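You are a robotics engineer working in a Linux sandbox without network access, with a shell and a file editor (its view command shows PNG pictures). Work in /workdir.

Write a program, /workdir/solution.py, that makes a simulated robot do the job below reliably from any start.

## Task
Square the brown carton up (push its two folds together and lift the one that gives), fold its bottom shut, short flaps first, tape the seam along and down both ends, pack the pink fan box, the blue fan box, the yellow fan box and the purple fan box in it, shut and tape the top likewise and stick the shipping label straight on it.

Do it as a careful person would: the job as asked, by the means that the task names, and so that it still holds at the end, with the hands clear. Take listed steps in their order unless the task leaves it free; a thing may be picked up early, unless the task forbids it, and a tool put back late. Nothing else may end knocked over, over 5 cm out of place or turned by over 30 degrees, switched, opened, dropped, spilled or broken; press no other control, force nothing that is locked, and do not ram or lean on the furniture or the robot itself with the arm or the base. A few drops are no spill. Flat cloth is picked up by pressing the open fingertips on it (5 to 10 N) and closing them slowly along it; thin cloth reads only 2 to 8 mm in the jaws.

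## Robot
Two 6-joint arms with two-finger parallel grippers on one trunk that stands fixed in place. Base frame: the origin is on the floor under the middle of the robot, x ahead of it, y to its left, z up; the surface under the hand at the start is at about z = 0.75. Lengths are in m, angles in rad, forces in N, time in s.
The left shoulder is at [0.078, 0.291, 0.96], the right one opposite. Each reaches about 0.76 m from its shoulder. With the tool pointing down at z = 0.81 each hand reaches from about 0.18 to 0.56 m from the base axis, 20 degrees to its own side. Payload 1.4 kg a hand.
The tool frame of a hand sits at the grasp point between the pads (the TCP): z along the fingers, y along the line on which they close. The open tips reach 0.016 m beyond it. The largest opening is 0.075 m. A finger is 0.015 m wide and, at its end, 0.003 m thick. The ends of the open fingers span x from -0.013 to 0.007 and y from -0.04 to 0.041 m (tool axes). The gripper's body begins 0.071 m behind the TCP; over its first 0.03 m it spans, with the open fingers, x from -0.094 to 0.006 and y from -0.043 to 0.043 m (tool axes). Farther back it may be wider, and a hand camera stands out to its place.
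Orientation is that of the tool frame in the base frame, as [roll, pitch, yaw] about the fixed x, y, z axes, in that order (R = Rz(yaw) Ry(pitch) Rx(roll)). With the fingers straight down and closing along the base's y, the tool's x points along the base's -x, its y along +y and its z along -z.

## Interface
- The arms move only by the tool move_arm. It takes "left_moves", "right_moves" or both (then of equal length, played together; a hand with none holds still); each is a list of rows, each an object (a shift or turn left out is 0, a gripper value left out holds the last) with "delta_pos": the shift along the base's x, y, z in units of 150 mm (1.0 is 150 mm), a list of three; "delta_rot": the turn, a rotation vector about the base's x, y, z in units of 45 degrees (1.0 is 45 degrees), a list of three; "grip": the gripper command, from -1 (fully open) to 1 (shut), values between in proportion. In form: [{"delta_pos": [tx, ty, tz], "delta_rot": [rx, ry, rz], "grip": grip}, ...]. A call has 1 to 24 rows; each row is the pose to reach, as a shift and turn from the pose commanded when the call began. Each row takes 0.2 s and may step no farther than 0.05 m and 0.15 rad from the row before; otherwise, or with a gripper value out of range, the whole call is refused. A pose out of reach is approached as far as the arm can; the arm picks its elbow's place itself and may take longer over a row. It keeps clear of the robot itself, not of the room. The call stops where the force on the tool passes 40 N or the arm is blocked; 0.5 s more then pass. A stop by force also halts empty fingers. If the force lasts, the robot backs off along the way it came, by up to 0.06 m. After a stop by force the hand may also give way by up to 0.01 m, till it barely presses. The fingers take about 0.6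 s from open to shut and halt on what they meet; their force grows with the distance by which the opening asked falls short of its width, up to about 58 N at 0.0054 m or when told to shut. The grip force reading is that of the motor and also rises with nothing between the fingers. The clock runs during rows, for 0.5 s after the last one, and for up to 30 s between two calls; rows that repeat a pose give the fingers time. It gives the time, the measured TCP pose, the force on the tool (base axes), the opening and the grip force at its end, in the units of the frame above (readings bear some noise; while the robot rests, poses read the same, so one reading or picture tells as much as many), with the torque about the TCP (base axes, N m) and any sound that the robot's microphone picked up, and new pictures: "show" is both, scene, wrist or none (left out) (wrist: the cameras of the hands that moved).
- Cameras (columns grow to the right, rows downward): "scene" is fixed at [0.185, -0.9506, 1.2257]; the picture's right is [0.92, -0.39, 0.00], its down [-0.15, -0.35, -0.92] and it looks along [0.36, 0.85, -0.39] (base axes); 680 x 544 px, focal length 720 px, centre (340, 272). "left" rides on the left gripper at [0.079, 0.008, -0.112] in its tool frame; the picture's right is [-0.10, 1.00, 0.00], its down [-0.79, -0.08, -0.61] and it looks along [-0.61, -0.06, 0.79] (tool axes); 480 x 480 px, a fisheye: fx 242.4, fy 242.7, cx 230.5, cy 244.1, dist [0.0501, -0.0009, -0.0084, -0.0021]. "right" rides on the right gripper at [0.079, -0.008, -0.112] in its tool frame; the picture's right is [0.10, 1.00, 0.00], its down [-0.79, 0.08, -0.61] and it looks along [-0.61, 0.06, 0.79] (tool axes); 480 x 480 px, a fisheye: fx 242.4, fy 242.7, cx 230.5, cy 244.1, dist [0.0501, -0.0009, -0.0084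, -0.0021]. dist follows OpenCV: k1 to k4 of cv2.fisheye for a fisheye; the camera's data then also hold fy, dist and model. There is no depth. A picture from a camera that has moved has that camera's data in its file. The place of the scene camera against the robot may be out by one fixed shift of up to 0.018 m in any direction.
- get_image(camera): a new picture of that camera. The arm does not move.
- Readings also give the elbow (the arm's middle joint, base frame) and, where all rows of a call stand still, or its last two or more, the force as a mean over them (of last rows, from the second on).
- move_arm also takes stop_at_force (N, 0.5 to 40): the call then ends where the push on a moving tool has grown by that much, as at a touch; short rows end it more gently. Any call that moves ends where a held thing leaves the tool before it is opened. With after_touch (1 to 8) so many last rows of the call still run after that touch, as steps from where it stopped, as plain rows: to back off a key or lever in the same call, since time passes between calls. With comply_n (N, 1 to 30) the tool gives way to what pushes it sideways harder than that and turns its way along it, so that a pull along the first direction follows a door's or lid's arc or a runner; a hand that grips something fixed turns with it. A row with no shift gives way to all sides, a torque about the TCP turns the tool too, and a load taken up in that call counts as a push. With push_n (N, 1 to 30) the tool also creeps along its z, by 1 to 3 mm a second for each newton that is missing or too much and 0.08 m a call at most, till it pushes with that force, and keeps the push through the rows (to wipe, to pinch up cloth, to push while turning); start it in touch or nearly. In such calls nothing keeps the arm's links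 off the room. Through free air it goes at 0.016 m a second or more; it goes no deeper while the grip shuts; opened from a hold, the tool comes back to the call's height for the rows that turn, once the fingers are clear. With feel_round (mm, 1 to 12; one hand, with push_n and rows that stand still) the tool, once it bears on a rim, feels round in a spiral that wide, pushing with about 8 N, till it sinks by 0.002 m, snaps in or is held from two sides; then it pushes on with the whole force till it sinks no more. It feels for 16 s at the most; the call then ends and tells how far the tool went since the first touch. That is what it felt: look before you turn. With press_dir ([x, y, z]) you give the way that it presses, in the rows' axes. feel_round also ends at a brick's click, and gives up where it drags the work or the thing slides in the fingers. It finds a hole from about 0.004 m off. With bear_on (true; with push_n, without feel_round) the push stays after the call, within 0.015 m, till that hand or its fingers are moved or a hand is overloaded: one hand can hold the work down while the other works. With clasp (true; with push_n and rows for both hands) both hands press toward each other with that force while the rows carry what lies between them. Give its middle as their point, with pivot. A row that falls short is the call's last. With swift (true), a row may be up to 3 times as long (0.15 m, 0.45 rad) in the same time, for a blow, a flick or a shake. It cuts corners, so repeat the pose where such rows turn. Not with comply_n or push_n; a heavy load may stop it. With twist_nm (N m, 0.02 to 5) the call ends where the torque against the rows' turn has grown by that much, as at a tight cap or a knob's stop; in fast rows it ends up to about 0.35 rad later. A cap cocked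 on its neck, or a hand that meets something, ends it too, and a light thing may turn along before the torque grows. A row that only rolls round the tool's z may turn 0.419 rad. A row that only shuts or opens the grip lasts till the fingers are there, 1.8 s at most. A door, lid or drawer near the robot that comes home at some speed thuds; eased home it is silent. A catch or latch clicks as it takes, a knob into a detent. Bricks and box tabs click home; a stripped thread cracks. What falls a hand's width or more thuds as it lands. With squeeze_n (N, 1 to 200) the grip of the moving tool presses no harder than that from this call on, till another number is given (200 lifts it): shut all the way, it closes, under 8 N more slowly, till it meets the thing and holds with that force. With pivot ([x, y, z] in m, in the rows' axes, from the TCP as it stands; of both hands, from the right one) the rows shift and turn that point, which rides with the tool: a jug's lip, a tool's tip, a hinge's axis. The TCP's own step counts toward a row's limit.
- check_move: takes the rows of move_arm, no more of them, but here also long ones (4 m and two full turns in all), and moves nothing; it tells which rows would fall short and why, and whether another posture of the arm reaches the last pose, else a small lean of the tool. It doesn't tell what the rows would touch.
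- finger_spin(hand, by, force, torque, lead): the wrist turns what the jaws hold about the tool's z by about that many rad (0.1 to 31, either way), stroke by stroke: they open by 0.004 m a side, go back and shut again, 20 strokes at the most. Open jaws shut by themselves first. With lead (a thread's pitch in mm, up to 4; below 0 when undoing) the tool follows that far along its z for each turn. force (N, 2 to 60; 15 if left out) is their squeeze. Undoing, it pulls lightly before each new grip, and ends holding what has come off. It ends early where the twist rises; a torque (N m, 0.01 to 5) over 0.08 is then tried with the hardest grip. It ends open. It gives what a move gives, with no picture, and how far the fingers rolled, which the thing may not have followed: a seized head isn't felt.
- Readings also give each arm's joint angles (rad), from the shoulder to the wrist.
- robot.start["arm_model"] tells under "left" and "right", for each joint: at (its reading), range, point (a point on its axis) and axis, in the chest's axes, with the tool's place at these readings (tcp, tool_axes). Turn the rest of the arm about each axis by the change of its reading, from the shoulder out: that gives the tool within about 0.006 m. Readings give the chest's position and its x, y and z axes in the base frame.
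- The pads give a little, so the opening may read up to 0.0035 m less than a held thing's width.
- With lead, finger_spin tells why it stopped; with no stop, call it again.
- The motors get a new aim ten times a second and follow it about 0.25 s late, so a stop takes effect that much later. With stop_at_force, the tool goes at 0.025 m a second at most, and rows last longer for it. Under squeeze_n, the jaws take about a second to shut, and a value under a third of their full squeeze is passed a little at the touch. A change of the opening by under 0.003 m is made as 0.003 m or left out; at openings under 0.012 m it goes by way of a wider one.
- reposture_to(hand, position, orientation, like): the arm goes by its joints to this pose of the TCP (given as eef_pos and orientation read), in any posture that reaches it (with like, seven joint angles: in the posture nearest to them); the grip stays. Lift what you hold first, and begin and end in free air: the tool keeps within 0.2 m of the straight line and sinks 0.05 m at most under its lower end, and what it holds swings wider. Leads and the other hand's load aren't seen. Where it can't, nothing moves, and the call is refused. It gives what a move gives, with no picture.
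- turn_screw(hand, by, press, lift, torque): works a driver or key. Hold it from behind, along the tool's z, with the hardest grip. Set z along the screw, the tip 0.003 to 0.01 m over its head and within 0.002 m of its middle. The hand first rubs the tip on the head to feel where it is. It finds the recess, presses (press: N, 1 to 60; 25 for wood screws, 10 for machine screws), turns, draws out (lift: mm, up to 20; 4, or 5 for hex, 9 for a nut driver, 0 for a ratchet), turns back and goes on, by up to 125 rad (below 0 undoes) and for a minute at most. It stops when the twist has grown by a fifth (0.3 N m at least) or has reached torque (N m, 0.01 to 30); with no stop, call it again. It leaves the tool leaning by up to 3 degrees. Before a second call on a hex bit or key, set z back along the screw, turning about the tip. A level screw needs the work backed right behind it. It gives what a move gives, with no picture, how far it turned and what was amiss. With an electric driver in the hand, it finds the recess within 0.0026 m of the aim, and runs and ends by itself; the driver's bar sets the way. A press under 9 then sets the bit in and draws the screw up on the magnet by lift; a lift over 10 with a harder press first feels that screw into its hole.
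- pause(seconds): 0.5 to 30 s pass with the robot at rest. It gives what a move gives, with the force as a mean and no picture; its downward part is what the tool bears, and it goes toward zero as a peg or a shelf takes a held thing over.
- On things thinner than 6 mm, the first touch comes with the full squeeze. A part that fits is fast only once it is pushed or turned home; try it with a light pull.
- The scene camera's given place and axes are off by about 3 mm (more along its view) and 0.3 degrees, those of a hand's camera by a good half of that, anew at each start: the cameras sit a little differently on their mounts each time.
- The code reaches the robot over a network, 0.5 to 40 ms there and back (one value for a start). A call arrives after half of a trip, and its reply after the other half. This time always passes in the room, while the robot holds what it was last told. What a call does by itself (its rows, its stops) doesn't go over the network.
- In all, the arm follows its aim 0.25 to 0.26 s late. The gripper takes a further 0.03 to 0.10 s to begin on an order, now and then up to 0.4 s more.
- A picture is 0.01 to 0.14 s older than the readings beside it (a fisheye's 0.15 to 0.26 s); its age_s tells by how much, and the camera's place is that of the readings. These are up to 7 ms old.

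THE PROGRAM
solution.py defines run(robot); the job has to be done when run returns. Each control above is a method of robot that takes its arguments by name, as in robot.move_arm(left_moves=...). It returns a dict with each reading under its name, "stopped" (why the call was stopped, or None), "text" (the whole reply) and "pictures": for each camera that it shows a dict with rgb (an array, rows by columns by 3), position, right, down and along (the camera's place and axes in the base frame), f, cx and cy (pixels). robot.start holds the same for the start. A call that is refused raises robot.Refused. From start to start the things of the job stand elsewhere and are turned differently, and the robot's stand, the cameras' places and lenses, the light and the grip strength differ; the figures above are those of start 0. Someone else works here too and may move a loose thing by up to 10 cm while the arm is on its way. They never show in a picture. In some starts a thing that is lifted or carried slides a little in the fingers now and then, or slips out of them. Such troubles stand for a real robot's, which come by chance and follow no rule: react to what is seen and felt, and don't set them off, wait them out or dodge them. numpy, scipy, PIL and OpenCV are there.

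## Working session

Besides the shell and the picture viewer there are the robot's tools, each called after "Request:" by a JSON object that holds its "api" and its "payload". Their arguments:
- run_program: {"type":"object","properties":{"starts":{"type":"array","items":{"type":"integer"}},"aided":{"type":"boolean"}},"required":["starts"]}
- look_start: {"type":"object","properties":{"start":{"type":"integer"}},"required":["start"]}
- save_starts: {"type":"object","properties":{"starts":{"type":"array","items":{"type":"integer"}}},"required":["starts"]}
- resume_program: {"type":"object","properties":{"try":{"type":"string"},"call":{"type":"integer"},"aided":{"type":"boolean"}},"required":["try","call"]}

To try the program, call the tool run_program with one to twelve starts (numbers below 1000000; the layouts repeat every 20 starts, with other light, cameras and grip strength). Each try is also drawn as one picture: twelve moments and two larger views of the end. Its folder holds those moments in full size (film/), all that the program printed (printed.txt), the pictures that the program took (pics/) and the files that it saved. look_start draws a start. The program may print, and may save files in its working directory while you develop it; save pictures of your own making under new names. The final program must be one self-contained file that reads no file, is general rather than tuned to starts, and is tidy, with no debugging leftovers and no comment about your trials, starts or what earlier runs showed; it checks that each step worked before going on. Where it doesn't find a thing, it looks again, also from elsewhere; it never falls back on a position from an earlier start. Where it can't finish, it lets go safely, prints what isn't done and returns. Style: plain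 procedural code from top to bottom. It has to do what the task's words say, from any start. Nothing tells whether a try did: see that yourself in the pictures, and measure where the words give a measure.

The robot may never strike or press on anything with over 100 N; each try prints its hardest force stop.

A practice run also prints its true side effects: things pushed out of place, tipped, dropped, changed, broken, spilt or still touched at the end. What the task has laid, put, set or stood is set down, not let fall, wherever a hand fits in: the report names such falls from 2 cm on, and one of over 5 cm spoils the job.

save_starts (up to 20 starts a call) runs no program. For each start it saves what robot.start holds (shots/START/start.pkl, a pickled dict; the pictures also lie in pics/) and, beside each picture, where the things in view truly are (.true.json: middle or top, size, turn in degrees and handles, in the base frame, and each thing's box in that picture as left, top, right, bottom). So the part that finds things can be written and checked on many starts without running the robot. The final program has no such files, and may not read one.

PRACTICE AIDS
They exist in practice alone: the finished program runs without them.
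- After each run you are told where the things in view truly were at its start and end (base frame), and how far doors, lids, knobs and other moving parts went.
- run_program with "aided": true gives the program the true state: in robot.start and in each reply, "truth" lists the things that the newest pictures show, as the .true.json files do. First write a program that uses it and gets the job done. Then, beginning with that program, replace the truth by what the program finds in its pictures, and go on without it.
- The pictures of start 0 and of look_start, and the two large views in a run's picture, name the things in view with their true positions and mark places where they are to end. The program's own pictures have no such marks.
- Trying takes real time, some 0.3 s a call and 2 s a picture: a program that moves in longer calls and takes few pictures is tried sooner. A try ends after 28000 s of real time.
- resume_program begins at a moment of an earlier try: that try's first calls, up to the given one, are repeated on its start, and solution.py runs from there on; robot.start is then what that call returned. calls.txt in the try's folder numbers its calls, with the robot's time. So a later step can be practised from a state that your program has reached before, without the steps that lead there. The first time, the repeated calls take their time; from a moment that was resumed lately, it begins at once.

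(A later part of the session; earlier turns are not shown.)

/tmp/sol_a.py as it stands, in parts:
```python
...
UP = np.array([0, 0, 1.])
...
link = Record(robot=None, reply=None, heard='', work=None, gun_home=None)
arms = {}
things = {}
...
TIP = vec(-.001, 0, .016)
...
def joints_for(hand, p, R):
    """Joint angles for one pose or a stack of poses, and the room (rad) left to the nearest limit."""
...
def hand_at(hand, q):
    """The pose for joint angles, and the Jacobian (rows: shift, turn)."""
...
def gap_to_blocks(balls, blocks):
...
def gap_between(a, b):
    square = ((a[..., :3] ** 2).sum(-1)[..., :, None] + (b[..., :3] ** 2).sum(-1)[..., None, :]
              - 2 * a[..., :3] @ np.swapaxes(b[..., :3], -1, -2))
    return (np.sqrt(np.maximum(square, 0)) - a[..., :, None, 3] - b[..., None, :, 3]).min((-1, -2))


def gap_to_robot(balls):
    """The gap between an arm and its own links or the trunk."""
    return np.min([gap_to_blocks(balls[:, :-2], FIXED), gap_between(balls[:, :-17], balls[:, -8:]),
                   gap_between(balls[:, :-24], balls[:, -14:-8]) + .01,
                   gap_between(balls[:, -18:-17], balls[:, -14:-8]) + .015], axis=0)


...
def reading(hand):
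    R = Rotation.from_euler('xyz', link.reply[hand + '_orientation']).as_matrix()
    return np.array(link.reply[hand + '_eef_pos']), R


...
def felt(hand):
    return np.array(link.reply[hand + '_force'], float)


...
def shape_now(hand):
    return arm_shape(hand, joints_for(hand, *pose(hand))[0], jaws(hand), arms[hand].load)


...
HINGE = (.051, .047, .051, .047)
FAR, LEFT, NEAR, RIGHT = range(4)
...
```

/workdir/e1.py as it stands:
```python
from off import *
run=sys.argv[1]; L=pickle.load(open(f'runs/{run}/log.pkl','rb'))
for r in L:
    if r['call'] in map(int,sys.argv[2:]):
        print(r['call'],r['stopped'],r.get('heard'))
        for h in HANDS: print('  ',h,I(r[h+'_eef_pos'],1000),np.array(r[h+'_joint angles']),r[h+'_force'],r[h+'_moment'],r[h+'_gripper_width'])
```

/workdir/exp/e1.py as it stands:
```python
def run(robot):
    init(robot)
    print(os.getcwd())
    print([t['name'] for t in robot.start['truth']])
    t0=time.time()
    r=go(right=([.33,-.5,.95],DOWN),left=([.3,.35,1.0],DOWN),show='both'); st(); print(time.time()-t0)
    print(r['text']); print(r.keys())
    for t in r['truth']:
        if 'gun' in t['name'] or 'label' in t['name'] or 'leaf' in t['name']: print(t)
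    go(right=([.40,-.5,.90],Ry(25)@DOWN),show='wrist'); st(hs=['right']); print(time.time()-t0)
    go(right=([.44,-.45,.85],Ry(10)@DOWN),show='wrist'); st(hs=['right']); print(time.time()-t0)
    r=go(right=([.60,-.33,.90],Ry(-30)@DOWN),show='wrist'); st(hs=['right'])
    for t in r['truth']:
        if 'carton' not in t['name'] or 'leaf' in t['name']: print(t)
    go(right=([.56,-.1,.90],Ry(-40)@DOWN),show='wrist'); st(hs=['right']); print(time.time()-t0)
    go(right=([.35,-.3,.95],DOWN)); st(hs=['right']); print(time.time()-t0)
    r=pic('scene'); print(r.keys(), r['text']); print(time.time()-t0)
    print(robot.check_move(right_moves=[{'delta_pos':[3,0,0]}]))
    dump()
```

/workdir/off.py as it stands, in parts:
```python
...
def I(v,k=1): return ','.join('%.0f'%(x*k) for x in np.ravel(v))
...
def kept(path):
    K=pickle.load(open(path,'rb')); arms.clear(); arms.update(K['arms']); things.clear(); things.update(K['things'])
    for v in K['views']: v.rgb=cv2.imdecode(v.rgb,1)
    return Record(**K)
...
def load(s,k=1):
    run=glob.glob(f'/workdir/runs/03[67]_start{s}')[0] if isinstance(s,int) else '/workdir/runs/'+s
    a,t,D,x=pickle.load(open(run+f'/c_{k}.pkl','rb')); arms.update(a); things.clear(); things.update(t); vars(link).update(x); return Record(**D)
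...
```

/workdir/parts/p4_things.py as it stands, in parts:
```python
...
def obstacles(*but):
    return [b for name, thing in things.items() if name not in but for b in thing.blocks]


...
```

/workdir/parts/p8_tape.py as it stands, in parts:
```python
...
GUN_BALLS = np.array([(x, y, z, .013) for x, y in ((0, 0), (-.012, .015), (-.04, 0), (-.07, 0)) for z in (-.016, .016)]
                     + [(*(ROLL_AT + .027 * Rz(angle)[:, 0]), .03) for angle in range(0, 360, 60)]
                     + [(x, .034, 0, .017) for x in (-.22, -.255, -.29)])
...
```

```bash
cd /workdir; cat > e2.py <<'E'
from off import *
run=sys.argv[1]; L=pickle.load(open(f'runs/{run}/log.pkl','rb')); calls=list(map(int,sys.argv[2:]))
f=[f for f in sorted(glob.glob(f'runs/{run}/k*inhand.pkl')) if int(f.split('/k')[-1][:4])<calls[0]][-1]
K=kept(f); c=things['carton']
for r in L:
    if r['call'] in calls:
        link.reply=r; A,B=shape_now('left'),shape_now('right')
        D=np.linalg.norm(A[:,None,:3]-B[0][None,:,:3] if False else A[0][:,None,:3]-B[0][None,:,:3],axis=2)-A[0][:,None,3]-B[0][None,:,3]
        i,j=np.unravel_index(D.argmin(),D.shape)
        print(r['call'],'gap',I(D.min(),1000),'left ball',i,'of',len(D),'right ball',j,'of',D.shape[1],'gun balls',len(GUN_BALLS),'gun gap',I(D[:,:len(GUN_BALLS)].min(0),1000))
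        print('   gun in carton frame',' '.join(I((b[:3]-c.at)@c.R-[0,0,HINGE[FAR]],1000) for b in B[0][[0,2,4,6,14,15,16]]))
        print('   to carton',I([gap_to_blocks(B[:,k:k+1],c.blocks)[0] for k in range(30)],1000))
E
python3 e2.py 069_start123 674 675 676; python3 e2.py 069_start131 271 273 274; grep -n "^def straddle\|^def fold_long\|^def " parts/p7_flaps.py
```

```text
674 gap 135 left ball 13 of 66 right ball 47 of 83 gun balls 17 gun gap 159,160,169,170,148,149,145,146,178,195,187,161,142,152,152,164,170
   gun in carton frame 26,-151,-41 25,-165,-28 24,-149,-1 22,-146,29 -2,-170,180 -4,-168,214 -6,-165,249
   to carton 15,15,29,29,12,12,27,22,61,87,100,91,65,47,167,200,234,163,150,168,152,178,155,191,174,158,207,191,176,162
675 gap 124 left ball 13 of 66 right ball 47 of 83 gun balls 17 gun gap 145,147,154,156,132,134,130,132,168,184,176,150,131,141,141,154,162
   gun in carton frame 23,-134,-47 23,-148,-34 22,-132,-7 20,-131,23 -0,-160,174 -2,-159,209 -3,-157,244
   to carton -3,-2,12,12,-4,-4,12,9,45,71,85,77,53,32,159,193,227,153,140,158,142,169,145,182,165,149,198,183,168,152
676 gap 128 left ball 13 of 66 right ball 47 of 83 gun balls 17 gun gap 145,146,155,156,133,134,131,132,168,184,177,151,132,141,143,156,166
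   gun in carton frame 1,-133,-45 2,-147,-33 3,-132,-5 5,-131,25 -3,-163,176 -1,-162,211 1,-161,246
   to carton -4,-5,10,10,-5,-5,12,13,45,72,87,79,55,34,162,196,230,154,141,160,144,172,149,186,170,153,204,188,173,158
271 gap 133 left ball 13 of 66 right ball 58 of 83 gun balls 17 gun gap 162,161,171,170,149,147,145,143,184,200,191,165,147,157,152,162,177
   gun in carton frame 24,-137,-51 24,-152,-38 22,-135,-11 21,-134,19 -2,-160,170 -4,-158,204 -6,-157,239
   to carton -1,0,14,15,-3,-2,7,9,44,71,84,75,50,30,155,189,223,149,135,154,138,165,142,179,163,147,196,180,165,150
273 gap 133 left ball 13 of 66 right ball 7 of 83 gun balls 17 gun gap 150,147,162,159,146,143,137,133,169,188,184,160,138,143,166,179,185
   gun in carton frame 21,-135,-12 21,-149,0 20,-133,28 19,-132,58 -2,-160,208 -3,-158,243 -5,-157,278
   to carton -3,-2,12,12,15,16,43,43,64,90,109,106,83,59,192,227,261,185,171,191,174,202,178,216,199,183,233,217,201,186
274 gap 69 left ball 13 of 66 right ball 12 of 83 gun balls 17 gun gap 107,104,118,115,98,93,79,73,103,120,115,91,69,77,86,86,95
   gun in carton frame 17,-100,15 17,-110,31 16,-88,54 16,-79,82 -3,-67,235 -3,-56,269 -4,-46,302
   to carton 0,-0,16,16,39,38,67,67,76,98,122,127,107,81,216,250,283,209,195,215,198,227,202,240,223,206,256,241,225,209
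10:def folding_pose(side, way, angle, along, lean, pitch, twist):
23:def folding_option(hand, side, end, along, leans, pitches, twist, blocks, beyond=()):
36:def short_flap_options(hand, beyond):
45:def reach_flaps(*choices):
53:def fold(**ways):
72:def leave_flaps(*choices):
78:def set_flaps(angles):
82:def fold_short_flaps():
92:def long_flap_plan():
102:def straddle(plan):
118:def fold_long_flaps():
131:def short_bottom():
138:def shut_top():
```

```bash
cd /workdir; cat parts/p7_flaps.py
```

```text
# ---------------------------------------------------------------- the flaps

CREASE = (.38, .23, .38, .23)
STRADDLE = .04
PAST_LEVEL = (115, 135, 153)


def folding_pose(side, way, angle, along, lean, pitch, twist):
    """Fingertips that push an upper flap inward (way 1) or outward (-1) at this angle, with the force that it takes."""
    carton = things['carton']
    middle, facing, _ = carton.plates[side]
    depth = np.interp(angle, [30, 110], [.022, .04 if side in (LEFT, RIGHT) else .022])
    flap, finger = Ry(-angle), Ry(-way * max(way * angle, -lean))
    tip = vec(0, along, HINGE[side]) + flap[:, 2] * FLAP + finger @ [.005 * way, 0, -depth]
    effort = ([0, 55], [0, 1]) if carton.upper[side] < -25 else ([0, 15, 45], [0, 1.3, 1])
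    force = CREASE[side] / (FLAP - depth) * np.interp(way * (angle - carton.upper[side]), *effort)
    push = -way * force / (finger[:, 0] @ flap[:, 0]) * facing @ finger[:, 0]
    return middle + facing @ tip, facing @ Ry(way * lean) @ Rx(pitch) @ Rz(twist) @ DOWN, push


def folding_option(hand, side, end, along, leans, pitches, twist, blocks, beyond=()):
    """A way to bend an upper flap to an angle and perhaps on through further ones. It starts above the flap's edge."""
    start = min(things['carton'].upper[side], 85)
    way = np.sign(end - start)
    poses = [folding_pose(side, way, angle, along, *[np.interp(way * angle, [20, 90], pair) for pair in (leans, pitches)], twist)
             for angle in np.r_[np.linspace(start, end, 7), beyond]]
    poses.insert(0, shifted(poses[0], things['carton'].R @ OUTWARD[side] * .022 * way))
    poses.insert(0, shifted(poses[0], -.04 * poses[0][1][:, 2]))
    return option(hand, poses, blocks, along=along, pitch=pitches[1], bonus=leans[0] / 5000 - abs(along) / 20,
                  hold=(along, leans, pitches, twist),  # dev
                  )


def short_flap_options(hand, beyond):
    side, carton = LEFT if hand == 'left' else RIGHT, things['carton']
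    blocks = obstacles('carton') + [carton.plates[4 + 2 * FAR], shifted(carton.plates[4 + 2 * NEAR], -.012 * UP)]
    s = SIDE[hand]
    leans = ((20, 5), (28, 16)) if hand == 'left' else ((20, 5), (10, 5), (5, 0))
    for lean, first, last, twist in product(leans, (8, -8, -25, 25), (8, 16, 0, -10), (-90, -115)):
        yield folding_option(hand, side, 95, s * .042, lean, (s * first, s * last), s * twist, blocks, beyond)


def reach_flaps(*choices):
    for choice in choices:
        say('fold', choice.hand, choice.hold, I(choice.room, 1000))  # dev
        travel(choice.hand, choice.poses[0], opening=max(choice.opening, .002))
    move(.015, **{choice.hand: choice.poses[1] for choice in choices})
    settle(*[choice.hand for choice in choices])


def fold(**ways):
    """Takes flaps round, pushing harder where one lags. A hand that is not named takes up the level part of the push."""
    effort = dict.fromkeys(ways, 1)
    backing = {hand: arms[hand].goal for hand in HANDS if hand not in ways}
    for row in zip(*ways.values()):
        for _ in range(4):
            goals = {hand: (p, R, force * effort[hand]) for hand, (p, R, force) in zip(ways, row)}
            level = sum(force for _, _, force in goals.values()) * [1, 1, 0]
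            if not move(.012, **goals, **{hand: (p, R, force * UP - level) for hand, (p, R, force) in backing.items()}):
                raise Stuck('a flap is jammed')
            short = {hand: (p - pose(hand)[0]) @ force / max(np.linalg.norm(force), 1) for hand, (p, _, force) in goals.items()}
            effort = {hand: np.clip(effort[hand] + 25 * short[hand], .8, 2) for hand in ways}
            if max(short.values()) < .005:
                break
        lag(_, I(list(effort.values()), 100))  # dev
        if max(map(abs, short.values())) > .027:
            raise Stuck('a flap does not follow the fingers')


def leave_flaps(*choices):
    ways = {hand: [(*arms[hand].goal[:2], arms[hand].goal[2] * UP)] * 3 for hand in HANDS}
    move(.015, **{**ways, **{choice.hand: [choice.poses[n][:2] for n in (8, 6, 0)] for choice in choices}})
    lag('out')  # dev


def set_flaps(angles):
    update_carton(upper=[angles.get(side, angle) for side, angle in enumerate(things['carton'].upper)])


def fold_short_flaps():
    """Folds both short flaps in at once, so that the carton stays put, and so far that they spring back to level."""
    plan = best_of(pairings(*[short_flap_options(hand, PAST_LEVEL) for hand in HANDS]), 'fold the short flaps')
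    reach_flaps(plan.left, plan.right)
    fold(left=plan.left.poses[2:], right=plan.right.poses[2:])
    wait(10)
    leave_flaps(plan.left, plan.right)
    set_flaps({LEFT: 90, RIGHT: 90})


def long_flap_plan():
    blocks = obstacles('carton')
    far = [folding_option('left', FAR, 90, along, (lean, 8), (pitch, -36), -90, blocks)
           for along, lean, pitch in product((.02, .035), (25, 15), (-30, -45, -55))]
    near = [folding_option('right', NEAR, 90, along, (first, lean), (pitch, pitch), twist, blocks)
            for along, lean, pitch, twist in product((.01, .03), (42, 35), (0, -15, -30), (180, 150))
            for first in ((lean,) if things['carton'].upper[NEAR] > -25 else (30, 20, 10))]
    return best_of(pairings(far, near), 'fold the long flaps')


def straddle(plan):
    """The left hand, which holds the far flap, spreads its fingers over the seam and frees the right hand."""
    carton = things['carton']
    R = carton.R @ Rx(plan.left.pitch) @ Rz(-90) @ DOWN
    finger = carton.at + carton.R @ [STRADDLE / 2, plan.left.along, HINGE[FAR] + .005]
    tipped = turned(carton.R[:, 1] * .25) @ R
    opening = STRADDLE + np.clip((pose('left')[0] - finger) @ carton.R[:, 0] - .01, 0, .015)
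    move(.012, grip={'left': opening}, hold=2, left=(finger - tipped[:, 1] * opening / 2, tipped, -7 * UP))
    lag('spread')  # dev
    move(.012, left=(finger - R[:, 1] * opening / 2, R, -15 * UP))
    lag('straddle')  # dev
    move(.015, right=[plan.right.poses[-1][:2], shifted(plan.right.poses[-1][:2], carton.R @ [-.03, -.03, .05])])
    set_flaps({FAR: 90, NEAR: 90})
    lag('alone')  # dev


def fold_long_flaps():
    """While the far flap is folded, the right hand backs the carton straight opposite, or else it would spin."""
    plan = long_flap_plan()
    reach_flaps(plan.left, plan.right)
    opposite = things['carton'].R @ [0, plan.left.along + plan.right.along - .005, -.028]
    move(.012, right=[shifted(at, opposite) for at in plan.right.poses[1:3]])
    fold(left=plan.left.poses[2:])
    move(.015, left=[(*plan.left.poses[-1][:2], -16 * UP)] * 2,
         right=[shifted(plan.right.poses[1], opposite), plan.right.poses[1]])
    fold(right=plan.right.poses[2:])
    straddle(plan)


def short_bottom():
    to_work()
    fold_short_flaps()
    see_carton(flaps=(FAR, NEAR), shears=True)
    to_work(5)


def shut_top():
    """The right short flap comes to lie on a box and cannot be creased further, so the right hand keeps it down."""
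    see_carton(flaps=(FAR, NEAR))
    to_work(6)
    long = long_flap_plan()
    short = best_of(pairings(short_flap_options('left', PAST_LEVEL), short_flap_options('right', ())), 'fold the short flaps')
    carton = things['carton']
    flaps = [carton_at(carton.at, carton.R, upper=[angle] * 4).plates[4 + 2 * FAR] for angle in range(0, 91, 10)]
    blocks = obstacles('carton') + flaps + [carton.plates[4 + 2 * NEAR]]
    props = [option('right', [folding_pose(RIGHT, 1, 96, short.right.along, lean, pitch, twist)] * 9, blocks,
                    bonus=-np.hypot(lean, pitch) / 5000,
                    hold=(lean, pitch, twist),  # dev
                    )
             for lean, pitch, twist in product((5, 15, 25, 35), (0, -12, 12, 24), (115, 150, 180))]
    props = [pair.right for pair in pairings([short.left], props) if pair.room > .005]
    prop = best_of(pairings([long.left], props), 'hold the short flap down').right
    say('prop', prop.hold, I(prop.room, 1000))  # dev
    reach_flaps(short.left, short.right)
    fold(left=short.left.poses[2:9], right=short.right.poses[2:])
    move(.012, right=(*prop.poses[0][:2], -16 * UP))
    lag('prop')  # dev
    fold(left=short.left.poses[9:])
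    wait(10)
    leave_flaps(short.left)
    set_flaps({LEFT: 90, RIGHT: 90})
    reach_flaps(long.left)
    fold(left=long.left.poses[2:])
    move(.015, left=(*long.left.poses[-1][:2], -16 * UP), right=prop.poses[0][:2])
    set_flaps({FAR: 90})
    move(.015, right=shifted(prop.poses[0][:2], .03 * UP))
    lag('free')  # dev
    reach_flaps(long.right)
    fold(right=long.right.poses[2:])
    straddle(long)
```

```bash
cd /workdir; cat > e3.py <<'E'
from off import *
run=sys.argv[1]; L=pickle.load(open(f'runs/{run}/log.pkl','rb')); calls=list(map(int,sys.argv[2:]))
f=[f for f in sorted(glob.glob(f'runs/{run}/k*inhand.pkl')) if int(f.split('/k')[-1][:4])<=calls[0]][-1]
K=kept(f); c=things['carton']
for r in L:
    if r['call'] in calls:
        link.reply=r; h='right'
        tcp,R=reading(h); q=joints_for(h,tcp+R@TIP,R)[0]; F=felt(h); M=r[h+'_moment']-np.cross(R@TIP,F)
        ld=arms[h].load; W=-ld.weight*UP; J=hand_at(h,q)[2]
        t=J.T@np.r_[F-W,M-np.cross(R@ld.centre,W)]
        B=shape_now(h)
        print(r['call'],'q',q,'ext torque',t,'self',I(gap_to_robot(B),1000),I(gap_between(B[:,:-17],B[:,-8:]),1000),I(gap_between(B[:,:-24],B[:,-14:-8]),1000),I(gap_between(B[:,-18:-17],B[:,-14:-8]),1000), 'obst',I(gap_to_blocks(B,obstacles('carton','gun')),1000))
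E
python3 e3.py 069_start123 673 674 675 676; python3 e3.py 069_start131 270 271 272 273 274;  python3 e3.py 069_start126 234 235 236 237 238 239; grep -n "lean" runs/069_start126/dev.txt
```

```text
673 q [-0.066  0.174  2.137 -0.449  0.865 -0.288] ext torque [ 0.285 -1.404 -0.473  0.04   0.486  0.445] self 95 242 122 170 obst -9
674 q [-0.043  0.143  2.189 -0.498  0.824 -0.285] ext torque [-0.219 -1.566 -1.257 -0.41   0.083  0.125] self 96 238 124 171 obst -11
675 q [-0.025  0.14   2.199 -0.478  0.84  -0.267] ext torque [-1.372 -0.718 -1.487 -1.09  -0.712 -0.947] self 96 237 124 170 obst 3
676 q [-0.024  0.111  2.12  -0.258  0.807 -0.327] ext torque [-0.826  1.936  0.408 -0.492 -0.812 -1.196] self 96 241 129 170 obst -6
270 q [-0.268 -0.073  2.017 -0.09   0.847 -0.374] ext torque [-0.374 -0.07  -0.128 -0.096 -0.144 -0.093] self 96 247 125 166 obst 186
271 q [-0.241 -0.14   2.124 -0.214  0.838 -0.311] ext torque [-0.396 -0.008 -0.537 -0.303 -0.275 -0.099] self 96 241 126 165 obst 185
272 q [-0.235 -0.144  2.133 -0.22   0.836 -0.297] ext torque [-1.979 -0.237 -1.934 -1.401 -1.224 -1.257] self 96 241 126 166 obst 184
273 q [-0.235 -0.156  1.97  -0.027  0.827 -0.302] ext torque [-1.414  0.602  0.122 -0.457 -0.771 -0.992] self 96 249 127 161 obst 204
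274 q [ 0.041 -0.423  2.072  0.074  0.516 -0.459] ext torque [ 0.038 -1.26  -1.651 -0.754  0.029 -0.159] self 93 229 143 164 obst 232
234 q [-0.239  0.027  1.827  0.15   0.797 -0.441] ext torque [-0.222 -0.6   -0.444 -0.147  0.041 -0.005] self 96 248 128 164 obst 74
235 q [-0.201 -0.025  1.884  0.138  0.765 -0.424] ext torque [-0.273 -0.359 -0.475 -0.218 -0.064 -0.027] self 96 246 130 163 obst 85
236 q [-0.199 -0.028  1.887  0.141  0.771 -0.407] ext torque [-2.348 -0.199 -2.035 -1.699 -1.43  -1.186] self 96 246 130 163 obst 86
237 q [-0.197 -0.026  1.718  0.31   0.759 -0.406] ext torque [-1.59   0.15  -0.178 -0.541 -0.85  -0.889] self 96 247 130 157 obst 117
238 q [ 0.076 -0.289  1.853  0.292  0.422 -0.524] ext torque [-0.552 -0.052 -0.693 -0.481 -0.246 -0.096] self 94 237 146 158 obst 159
239 q [ 0.065 -0.286  1.905  0.275  0.426 -0.498] ext torque [-0.174 -3.179 -3.685 -1.792 -0.018 -0.437] self 94 229 146 158 obst 148
83:#234 lean 20 18,-0,1 0.99 h-2,12,-8
230:#645 lean 20 18,-0,1 0.99 h-3,13,-10
```

```bash
cd /workdir; cat > e4.py <<'E'
import pickle,glob,numpy as np
for d in sorted(glob.glob('runs/06[4-9]_start*')):
    try: L=pickle.load(open(d+'/log.pkl','rb'))
    except Exception: continue
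    L=[r for r in L if r['step']=='seal' and .015<r['right_gripper_width']<.03]
    if L:
        r=min(L,key=lambda r:r['right_joint angles'][1]); print(d[5:],r['call'],np.round(r['right_joint angles'],2),np.round(r['right_elbow'],3),(r['stopped'] or '')[:40])
E
python3 e4.py; python3 - <<'E'
import os; os.chdir('/workdir')
from off import *
L=pickle.load(open('runs/069_start131/log.pkl','rb'))
for r in L:
    if r['stopped']: print(r['call'],r['text'][:150].replace('\n',' / '),r['right_joint angles'])
L=pickle.load(open('runs/069_start123/log.pkl','rb')); K=kept(glob.glob('runs/069_start123/k0673*')[0]); link.reply=L[673]
B=shape_now('right')
for n,t in things.items(): print(n,I(gap_to_blocks(B,t.blocks),1000),[I(b[0],1000)+'/'+I(b[2],1000) for b in t.blocks][:2])
E
```

```text
274 t: 516.4 / left_eef_pos: [0.3948, -0.1168, 0.9592] / left_orientation: [-3.124, 0.649, 2.236] / left_force: [0.2, -0.7, -0.1] / left_moment: [-0.05, -0.04, 0. [0.042, -0.422, 0.0, 2.072, 0.073, 1.056, -0.459]
280 t: 531.3 / left_eef_pos: [0.379, -0.0996, 1.0477] / left_orientation: [-3.121, 0.593, 2.224] / left_force: [1.4, 0.3, 0.8] / left_moment: [0.01, 0.0, 0.02] / le [0.042, -0.414, 0.0, 2.07, 0.068, 1.058, -0.459]
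393 t: 700.1 / left_eef_pos: [0.3881, -0.1285, 0.956] / left_orientation: [-3.089, 0.644, 2.244] / left_force: [0.5, -0.1, 0.4] / left_moment: [-0.04, -0.03, 0.01 [0.061, -0.401, 0.0, 2.049, 0.096, 1.08, -0.499]
399 t: 715.1 / left_eef_pos: [0.3753, -0.1101, 1.048] / left_orientation: [-3.107, 0.597, 2.232] / left_force: [0.5, -0.4, -0.3] / left_moment: [0.01, 0.0, -0.02] [0.063, -0.389, 0.0, 2.046, 0.086, 1.082, -0.499]
513 t: 890.7 / left_eef_pos: [0.3915, -0.1257, 0.9569] / left_orientation: [-3.087, 0.639, 2.237] / left_force: [-0.6, 0.2, 0.3] / left_moment: [-0.08, 0.01, 0.05 [0.082, -0.403, 0.0, 2.058, 0.082, 1.126, -0.482]
leaflet 83 ['756,58,833/100,220,153']
table 294 ['260,-830,750/150,200,15', '745,-820,750/350,200,150']
carton 12 ['450,-22,803/2,122,51', '304,0,803/2,87,47']
label -11 ['564,-253,788/59,60,38', '537,-252,825/57,38,0']Traceback (most recent call last):
  File "/workdir/e4.py", line 5, in <module>
    L=[r for r in L if r['step']=='seal' and .015<r['right_gripper_width']<.03]
                                                  ~^^^^^^^^^^^^^^^^^^^^^^^
KeyError: 'right_gripper_width'
```

```bash
cd /workdir; sed -i "s/r\['right_gripper_width'\]/r.get('right_gripper_width',0)/" e4.py; python3 e4.py; python3 e1.py 069_start131 276 277 278 279 280 281 282 283 | grep -v left; python3 - <<'E'
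import pickle
L=pickle.load(open('/workdir/runs/069_start131/log.pkl','rb'))
print('\n'.join(l[:200] for l in L[273]['text'].split('\n')[14:22]))
E
```

```text
066_start102 641 [ 0.08 -0.51  0.    2.43 -0.11  1.22 -0.44] [-0.049 -0.309  1.19 ] 
066_start105 205 [ 0.88 -0.47  0.    2.26  0.09  1.94 -0.63] [-0.003 -0.376  1.196] 
066_start107 343 [ 0.81 -0.56  0.    2.28  0.07  1.83 -0.59] [-0.022 -0.386  1.184] 
066_start108 344 [ 0.74 -0.56  0.    2.28  0.12  1.73 -0.64] [-0.03  -0.381  1.183] 
066_start110 430 [-0.33 -0.59  0.    2.02  1.04  1.12 -0.69] [-0.059 -0.259  1.18 ] 
066_start113 233 [ 0.9  -0.48  0.    2.26  0.02  1.96 -0.59] [-0.003 -0.379  1.195] 
066_start114 318 [ 0.87 -0.49  0.    2.26 -0.    1.86 -0.64] [-0.008 -0.38   1.193] 
066_start115 211 [ 0.85 -0.44  0.    2.23 -0.01  1.9  -0.63] [-0.    -0.369  1.2  ] 
066_start116 208 [ 0.13 -0.51  0.    2.08  0.2   1.31 -0.37] [-0.047 -0.314  1.191] 
066_start117 693 [ 0.76 -0.54  0.    2.59 -0.3   1.78 -0.55] [-0.023 -0.379  1.187] 
066_start119 419 [ 0.99 -0.51  0.    2.19  0.18  2.1  -0.56] [-0.    -0.391  1.19 ] 
067_start110 235 [-0.21  0.    0.    1.93  0.11  0.7  -0.34] [ 0.08  -0.304  1.224] 
068_start127 919 [ 0.74 -0.58  0.    2.18 -0.49  2.34 -0.55] [-0.031 -0.384  1.181] 
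068_start128 227 [ 0.78 -0.55  0.    2.28  0.11  1.76 -0.64] [-0.025 -0.384  1.185] 
068_start130 220 [ 0.91 -0.51  0.    2.28  0.11  1.93 -0.59] [-0.007 -0.385  1.191] 
068_start133 692 [ 0.72 -0.53  0.    2.64 -0.34  1.7  -0.66] [-0.025 -0.374  1.188] 
068_start134 668 [ 0.78 -0.58  0.    2.18 -0.52  2.3  -0.48] [-0.03  -0.388  1.18 ] 
068_start136 293 [ 0.45 -0.76  0.    2.12  1.02  1.44  0.45] [-0.085 -0.37   1.152] 
068_start137 228 [ 0.84 -0.59  0.    2.28  0.07  1.88 -0.55] [-0.025 -0.394  1.18 ] 
068_start139 675 [ 0.84 -0.55  0.    2.52 -0.14  1.89 -0.57] [-0.019 -0.388  1.185] 
069_start120 262 [ 0.87 -0.54  0.    2.27  0.06  1.84 -0.53] [-0.015 -0.389  1.186] 
069_start121 980 [ 0.8  -0.49  0.    2.49 -0.15  1.86 -0.54] [-0.012 -0.374  1.193] 
069_start123 773 [-0.35 -0.38  0.    2.19  0.73  1.9   1.18] [-0.013 -0.274  1.205] 
069_start124 674 [ 0.81 -0.48  0.    2.59 -0.31  1.78 -0.6 ] [-0.011 -0.374  1.194] 
069_start126 656 [ 0.88 -0.46  0.    2.48 -0.19  1.96 -0.55] [-0.002 -0.374  1.197] 
069_start129 754 [ 0.89 -0.46  0.    2.5  -0.16  1.96 -0.6 ] [-1.000e-03 -3.750e-01  1.197e+00] 
069_start131 274 [ 0.04 -0.42  0.    2.07  0.07  1.06 -0.46] [-0.028 -0.304  1.201] stopped in row 21 (right hand): the arm 
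069_start147 490 [-0.36 -0.61  0.    2.04  0.98  1.1  -0.73] [-0.063 -0.254  1.176] 
069_start154 324 [ 0.89 -0.53  0.    2.26  0.04  1.82 -0.64] [-0.012 -0.388  1.188] 
276 None None
   right 437,-219,1168 [ 0.042 -0.422  0.     2.072  0.073  1.056 -0.461] [-0.8, 0.0, -2.3] [0.05, 0.02, 0.0] 0.0218
277 None None
   right 437,-219,1168 [ 0.042 -0.422  0.     2.072  0.073  1.056 -0.461] [-0.2, 0.5, -0.8] [0.09, 0.07, 0.0] 0.0218
278 None None
   right 437,-219,1168 [ 0.042 -0.422  0.     2.072  0.073  1.056 -0.461] [-0.3, -0.1, -1.6] [0.05, 0.07, 0.04] 0.0218
279 None None
   right 437,-219,1168 [ 0.042 -0.422  0.     2.072  0.073  1.056 -0.461] [-1.1, 0.2, -1.4] [0.13, 0.01, -0.02] 0.0218
280 stopped in row 5 (right hand): the arm was blocked; the commanded pose is now the measured one None
   right 440,-219,1167 [ 0.042 -0.414  0.     2.07   0.068  1.058 -0.459] [0.2, 0.1, -0.4] [0.04, 0.14, 0.0] 0.0218
281 None None
   right 440,-219,1167 [ 0.044 -0.414  0.     2.07   0.068  1.058 -0.461] [0.0, -0.5, -1.4] [0.03, 0.14, 0.05] 0.0218
282 None snap
   right 423,-227,1269 [ 0.005 -0.379  0.     1.672  0.372  1.012 -0.489] [-0.4, -0.2, -5.0] [0.12, 0.04, -0.03] 0.0218
283 None None
   right 423,-228,1270 [ 0.003 -0.379  0.     1.672  0.372  1.011 -0.489] [-0.1, -0.1, -3.9] [0.14, 0.06, 0.04] 0.0218
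right_gripper_force: 55.6
right_joint angles: [0.042, -0.422, 0.0, 2.072, 0.073, 1.056, -0.459]
right_elbow: [-0.0281, -0.3041, 1.2009]
right joints allow a turn about the tool's z of: [2.443, -1.571]
chest position: [0.0001, -0.0001, 0.9598]
chest axes: [[1.0, 0.0, 0.0], [0.0, 1.0, 0.0], [0.0, 0.0, 1.0]]
heard: rip
stops so far: 1
```

```bash
cd /workdir; cat parts/p6_clasp.py; grep -n "^def reserved" -A14 parts/*.py | cut -d- -f3-;  grep -n "^def obstacles" -A8 parts/*.py | cut -d- -f3-
```

```text
# ---------------------------------------------------------------- carrying the carton between both hands

CLASP = 7.


def carried(carton, side, roll, swing, place):
    """Poses of the carton while it is lifted, rolled about one wall's normal, swung about the vertical and set down."""
    way = []
    for share in (0, .25, .5, .75, 1):
        R = Rz(swing * share) @ carton.R @ turned(OUTWARD[side] * np.radians(roll * share))
        way.append(on_table(carton, *(carton.at[:2] + (place - carton.at[:2]) * share), R))
    height = max(max(step.at[2] for step in way) + .02, way[0].at[2] + .05, way[-1].at[2] + .05)
    return [(way[0].at, way[0].R)] + [(vec(*step.at[:2], height), step.R) for step in way] + [(way[-1].at, way[-1].R)]


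def clasp_options(hand, carton, side, offset, way, blocks, spread):
    """Fingertips on a wall: spread ones steer the carton, shut ones are a pivot."""
    own = carton_at(NONE, np.eye(3), 90, carton.upper, carton.lower)
    middle, facing, half = own.plates[side]
    opening = WIDEST if spread else .002
    at, R = [np.array(column) for column in zip(*(way[:1] + way + way[-1:]))]
    tips = at + R @ (middle + offset) + R @ facing[:, 0] * np.r_[.03, [.005] * len(way), .03][:, None]
    if spread:
        frames = R @ facing
        holds = [(spin, tilt, 0) for spin, tilt in product(range(0, 360, 15), (-40, -34, -27, -15, 0, 15, 27, 34, 40))
                 if (abs(offset @ facing) + abs(Rx(spin)[:, 1]) * .04 < half - .008)[1:].all()]
    else:
        frames = np.array([Rz(heading(normal)) for normal in R @ facing[:, 0]])
        holds = list(product(range(-60, 61, 30), (-55, -40), (-90, -45, 0, 45, 90)))
    axes = frames @ np.array([Rx(spin) @ Ry(tilt - 90) @ Rz(twist) for spin, tilt, twist in holds])[:, None]
    for n in np.flatnonzero(joints_for(hand, tips, axes)[1].min(1) > .08):
        limp = spread and max(carton.upper + carton.lower) < 45
        slippery = np.interp(abs(holds[n][1]), [27, 34, 40], [0, .003, .02]) if spread else .008 * (holds[n][1] < -45)
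        choice = option(hand, list(zip(tips, axes[n])), blocks, opening, side=side,
                        bonus=-.015 * abs(sin(holds[n][0])) * limp - slippery - np.linalg.norm(offset) / 10)
        choice.hold = holds[n], I(offset, 1000)  # dev
        if choice.room > 0:
            near = np.concatenate([(choice.balls[..., :3] - at[:, None]) @ R, choice.balls[..., 3:]], -1)
            if gap_to_blocks(near[:, ~FINGERTIPS], own.plates).min() > .004:
                yield choice


def clasp_plans(carton, side, roll, swing, place):
    way, blocks = carried(carton, side, roll, swing, place), obstacles('carton')
    sides = dict(zip(HANDS, (side, (side + 2) % 4)))
    room = min(gap_of(carton_at(*step, 90, carton.upper, carton.lower).plates, blocks + FIXED) for step in way[2:])
    plans = []
    for hand, along, through in product(HANDS, (0, -.035, .035), (0, -.02, .02)) if room > 0 else ():
        offset = OUTWARD[side - 1] * along + UP * through
        steering = list(clasp_options(hand, carton, sides[hand], offset, way, blocks, True))
        pivots = list(clasp_options(OTHER[hand], carton, sides[OTHER[hand]], offset, way, blocks, False)) if steering else []
        plans += pairings(*(steering, pivots)[::SIDE[hand]], most=12)
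    for plan in plans:
        plan.way, plan.room = way, min(plan.room, room)
    return plans


def carry_carton(plan):
    """Clasps the carton by two walls and takes it along a way. Tells whether it stayed between the hands."""
    hands = (plan.left, plan.right)
    width = np.linalg.norm(plan.left.poses[1][0] - plan.right.poses[1][0])

    def go(numbers, force, sink=0., step=.01):
        move(step, **{c.hand: [(*shifted(c.poses[n], -sink * UP), -force * plan.way[n - 1][1] @ OUTWARD[c.side])
                               for n in numbers] for c in hands})
        note(list(numbers), force, I(span() - width, 1000), *[I(pose(h)[0] - arms[h].goal[0], 1000) for h in HANDS])  # dev
        return abs(span() - width) < .018

    say('clasp', I(plan.room, 1000), plan.left.hold, plan.right.hold, plan.left.opening)  # dev
    for choice in hands:
        travel(choice.hand, choice.poses[0], opening=choice.opening)
    settle(*HANDS)
    go([1], .5)
    held = go([1], CLASP) and go([2], CLASP)
    if held:
        held = go(range(3, 7), CLASP, step=.02)
        go([7], CLASP * held, .002)
        update_carton(at=plan.way[-1][0], R=plan.way[-1][1])
        move(.01, **{c.hand: [pose(c.hand), c.poses[8]] for c in hands})
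    else:
        move(.01, **{c.hand: c.poses[0] for c in hands})
    return held


def turn_carton(sides, roll, yaws):
    """Rolls the carton about a wall's normal onto the work place, with the first of these yaws that leaves the arms room."""
    carton, plans = things['carton'], []
    for shift, yaw, side in product(((0, 0), (0, .04), (.03, .04), (-.03, .04), (.02, .08)), yaws, sides):
        swing = wrapped(yaw + 90 * side - heading(carton.R @ OUTWARD[side]))
        plans += clasp_plans(carton, side, roll, swing, link.work[:2] + shift)
        if any(plan.room > .008 and plan.bonus > -.017 for plan in plans):
            break
    say('turn', yaw, shift)  # dev
    plan = best_of(plans, 'turn the carton')
    carry_carton(plan)
    at, R = plan.way[-1]
    see_carton(shears=True, others=[carton, on_table(carton, *at[:2], R @ turned(OUTWARD[plan.left.side] * np.radians(-roll)))])
    carton = things['carton']
    if carton.R[2, 2] < -.9:
        update_carton(R=carton.R @ Rx(180), shear=180 - carton.shear, upper=carton.lower, lower=carton.upper)


def stand_up():
    for _ in attempts('stand the carton up'):
        if things['carton'].R[2, 2] > .9:
            return
        turn_carton([LEFT], 90, (link.work[2], 20, 0))


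def to_work(slack=3):
    """Brings the upright carton to where it is worked on, unless it stands about right."""
    for tries in attempts('bring the carton into place', 5):
        carton = things['carton']
        if max(np.linalg.norm(carton.at[:2] - link.work[:2]) / .006, abs(carton.angle - link.work[2])) < slack + tries ** 2 / 2:
            return
        turn_carton([LEFT, FAR], 0, link.work[2] + vec(1, 4, 8, 14)[:max(2, 4 - tries)])


def top_height():
    """Feels how high the carton is in its middle, down to a little under its rim."""
    carton = things['carton']
    probes = [option('right', [(vec(*carton.at[:2], TABLE + z), Rz(yaw) @ Ry(-lean) @ DOWN) for z in (.21, .15)],
                     obstacles('carton')) for yaw, lean in product((0, 30), (10, 20))]
    rest('left')
    above, below = best_of(probes, 'feel into the carton').poses
    travel('right', above, opening=.002)
    settle('right')
    move(.01, right=below)
    height = pose('right')[0][2] - TABLE
    say('top', I(height, 1000), I(felt('right')))  # dev
    move(right=above)
    return height


def flip():
    """Rolls the carton over in two steps. Its outline hardly shows which side is open, so a finger makes sure."""
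    for _ in attempts('turn the carton over', 10):
        carton = things['carton']
        if carton.lower[FAR] > 45:
            if top_height() < .163:
                to_work()
                return
            update_carton(upper=carton.lower, lower=carton.upper)
            see_carton(shears=True)
        turn_carton([FAR], 90, (50, 60, 70, 40))
parts/p4_things.py:311:def reserved():
    """The room that the work on the carton takes and, while it lies flat, that of the hands at its folds."""
    carton, (x, y, yaw) = things['carton'], link.work
    zones = [block([x, y, TABLE], Rz(yaw + turn), [.23, .32, .2]) for turn in (0, 20)]
    if not opened():
        zones.append(block(carton.at, carton.R, [.07, FLAT[1] + .12, .2]))
    return zones


def relocate(name, choice):
    if fetch(name, choice, choice.poses[2]):
        set_down(choice.hand, choice.spots[1])
parts/p4_things.py:20:def obstacles(*but):
    return [b for name, thing in things.items() if name not in but for b in thing.blocks]


def rest(*hands):
    for hand in hands:
        travel(hand, hand_at(hand, np.radians(REST[hand]))[:2])
```

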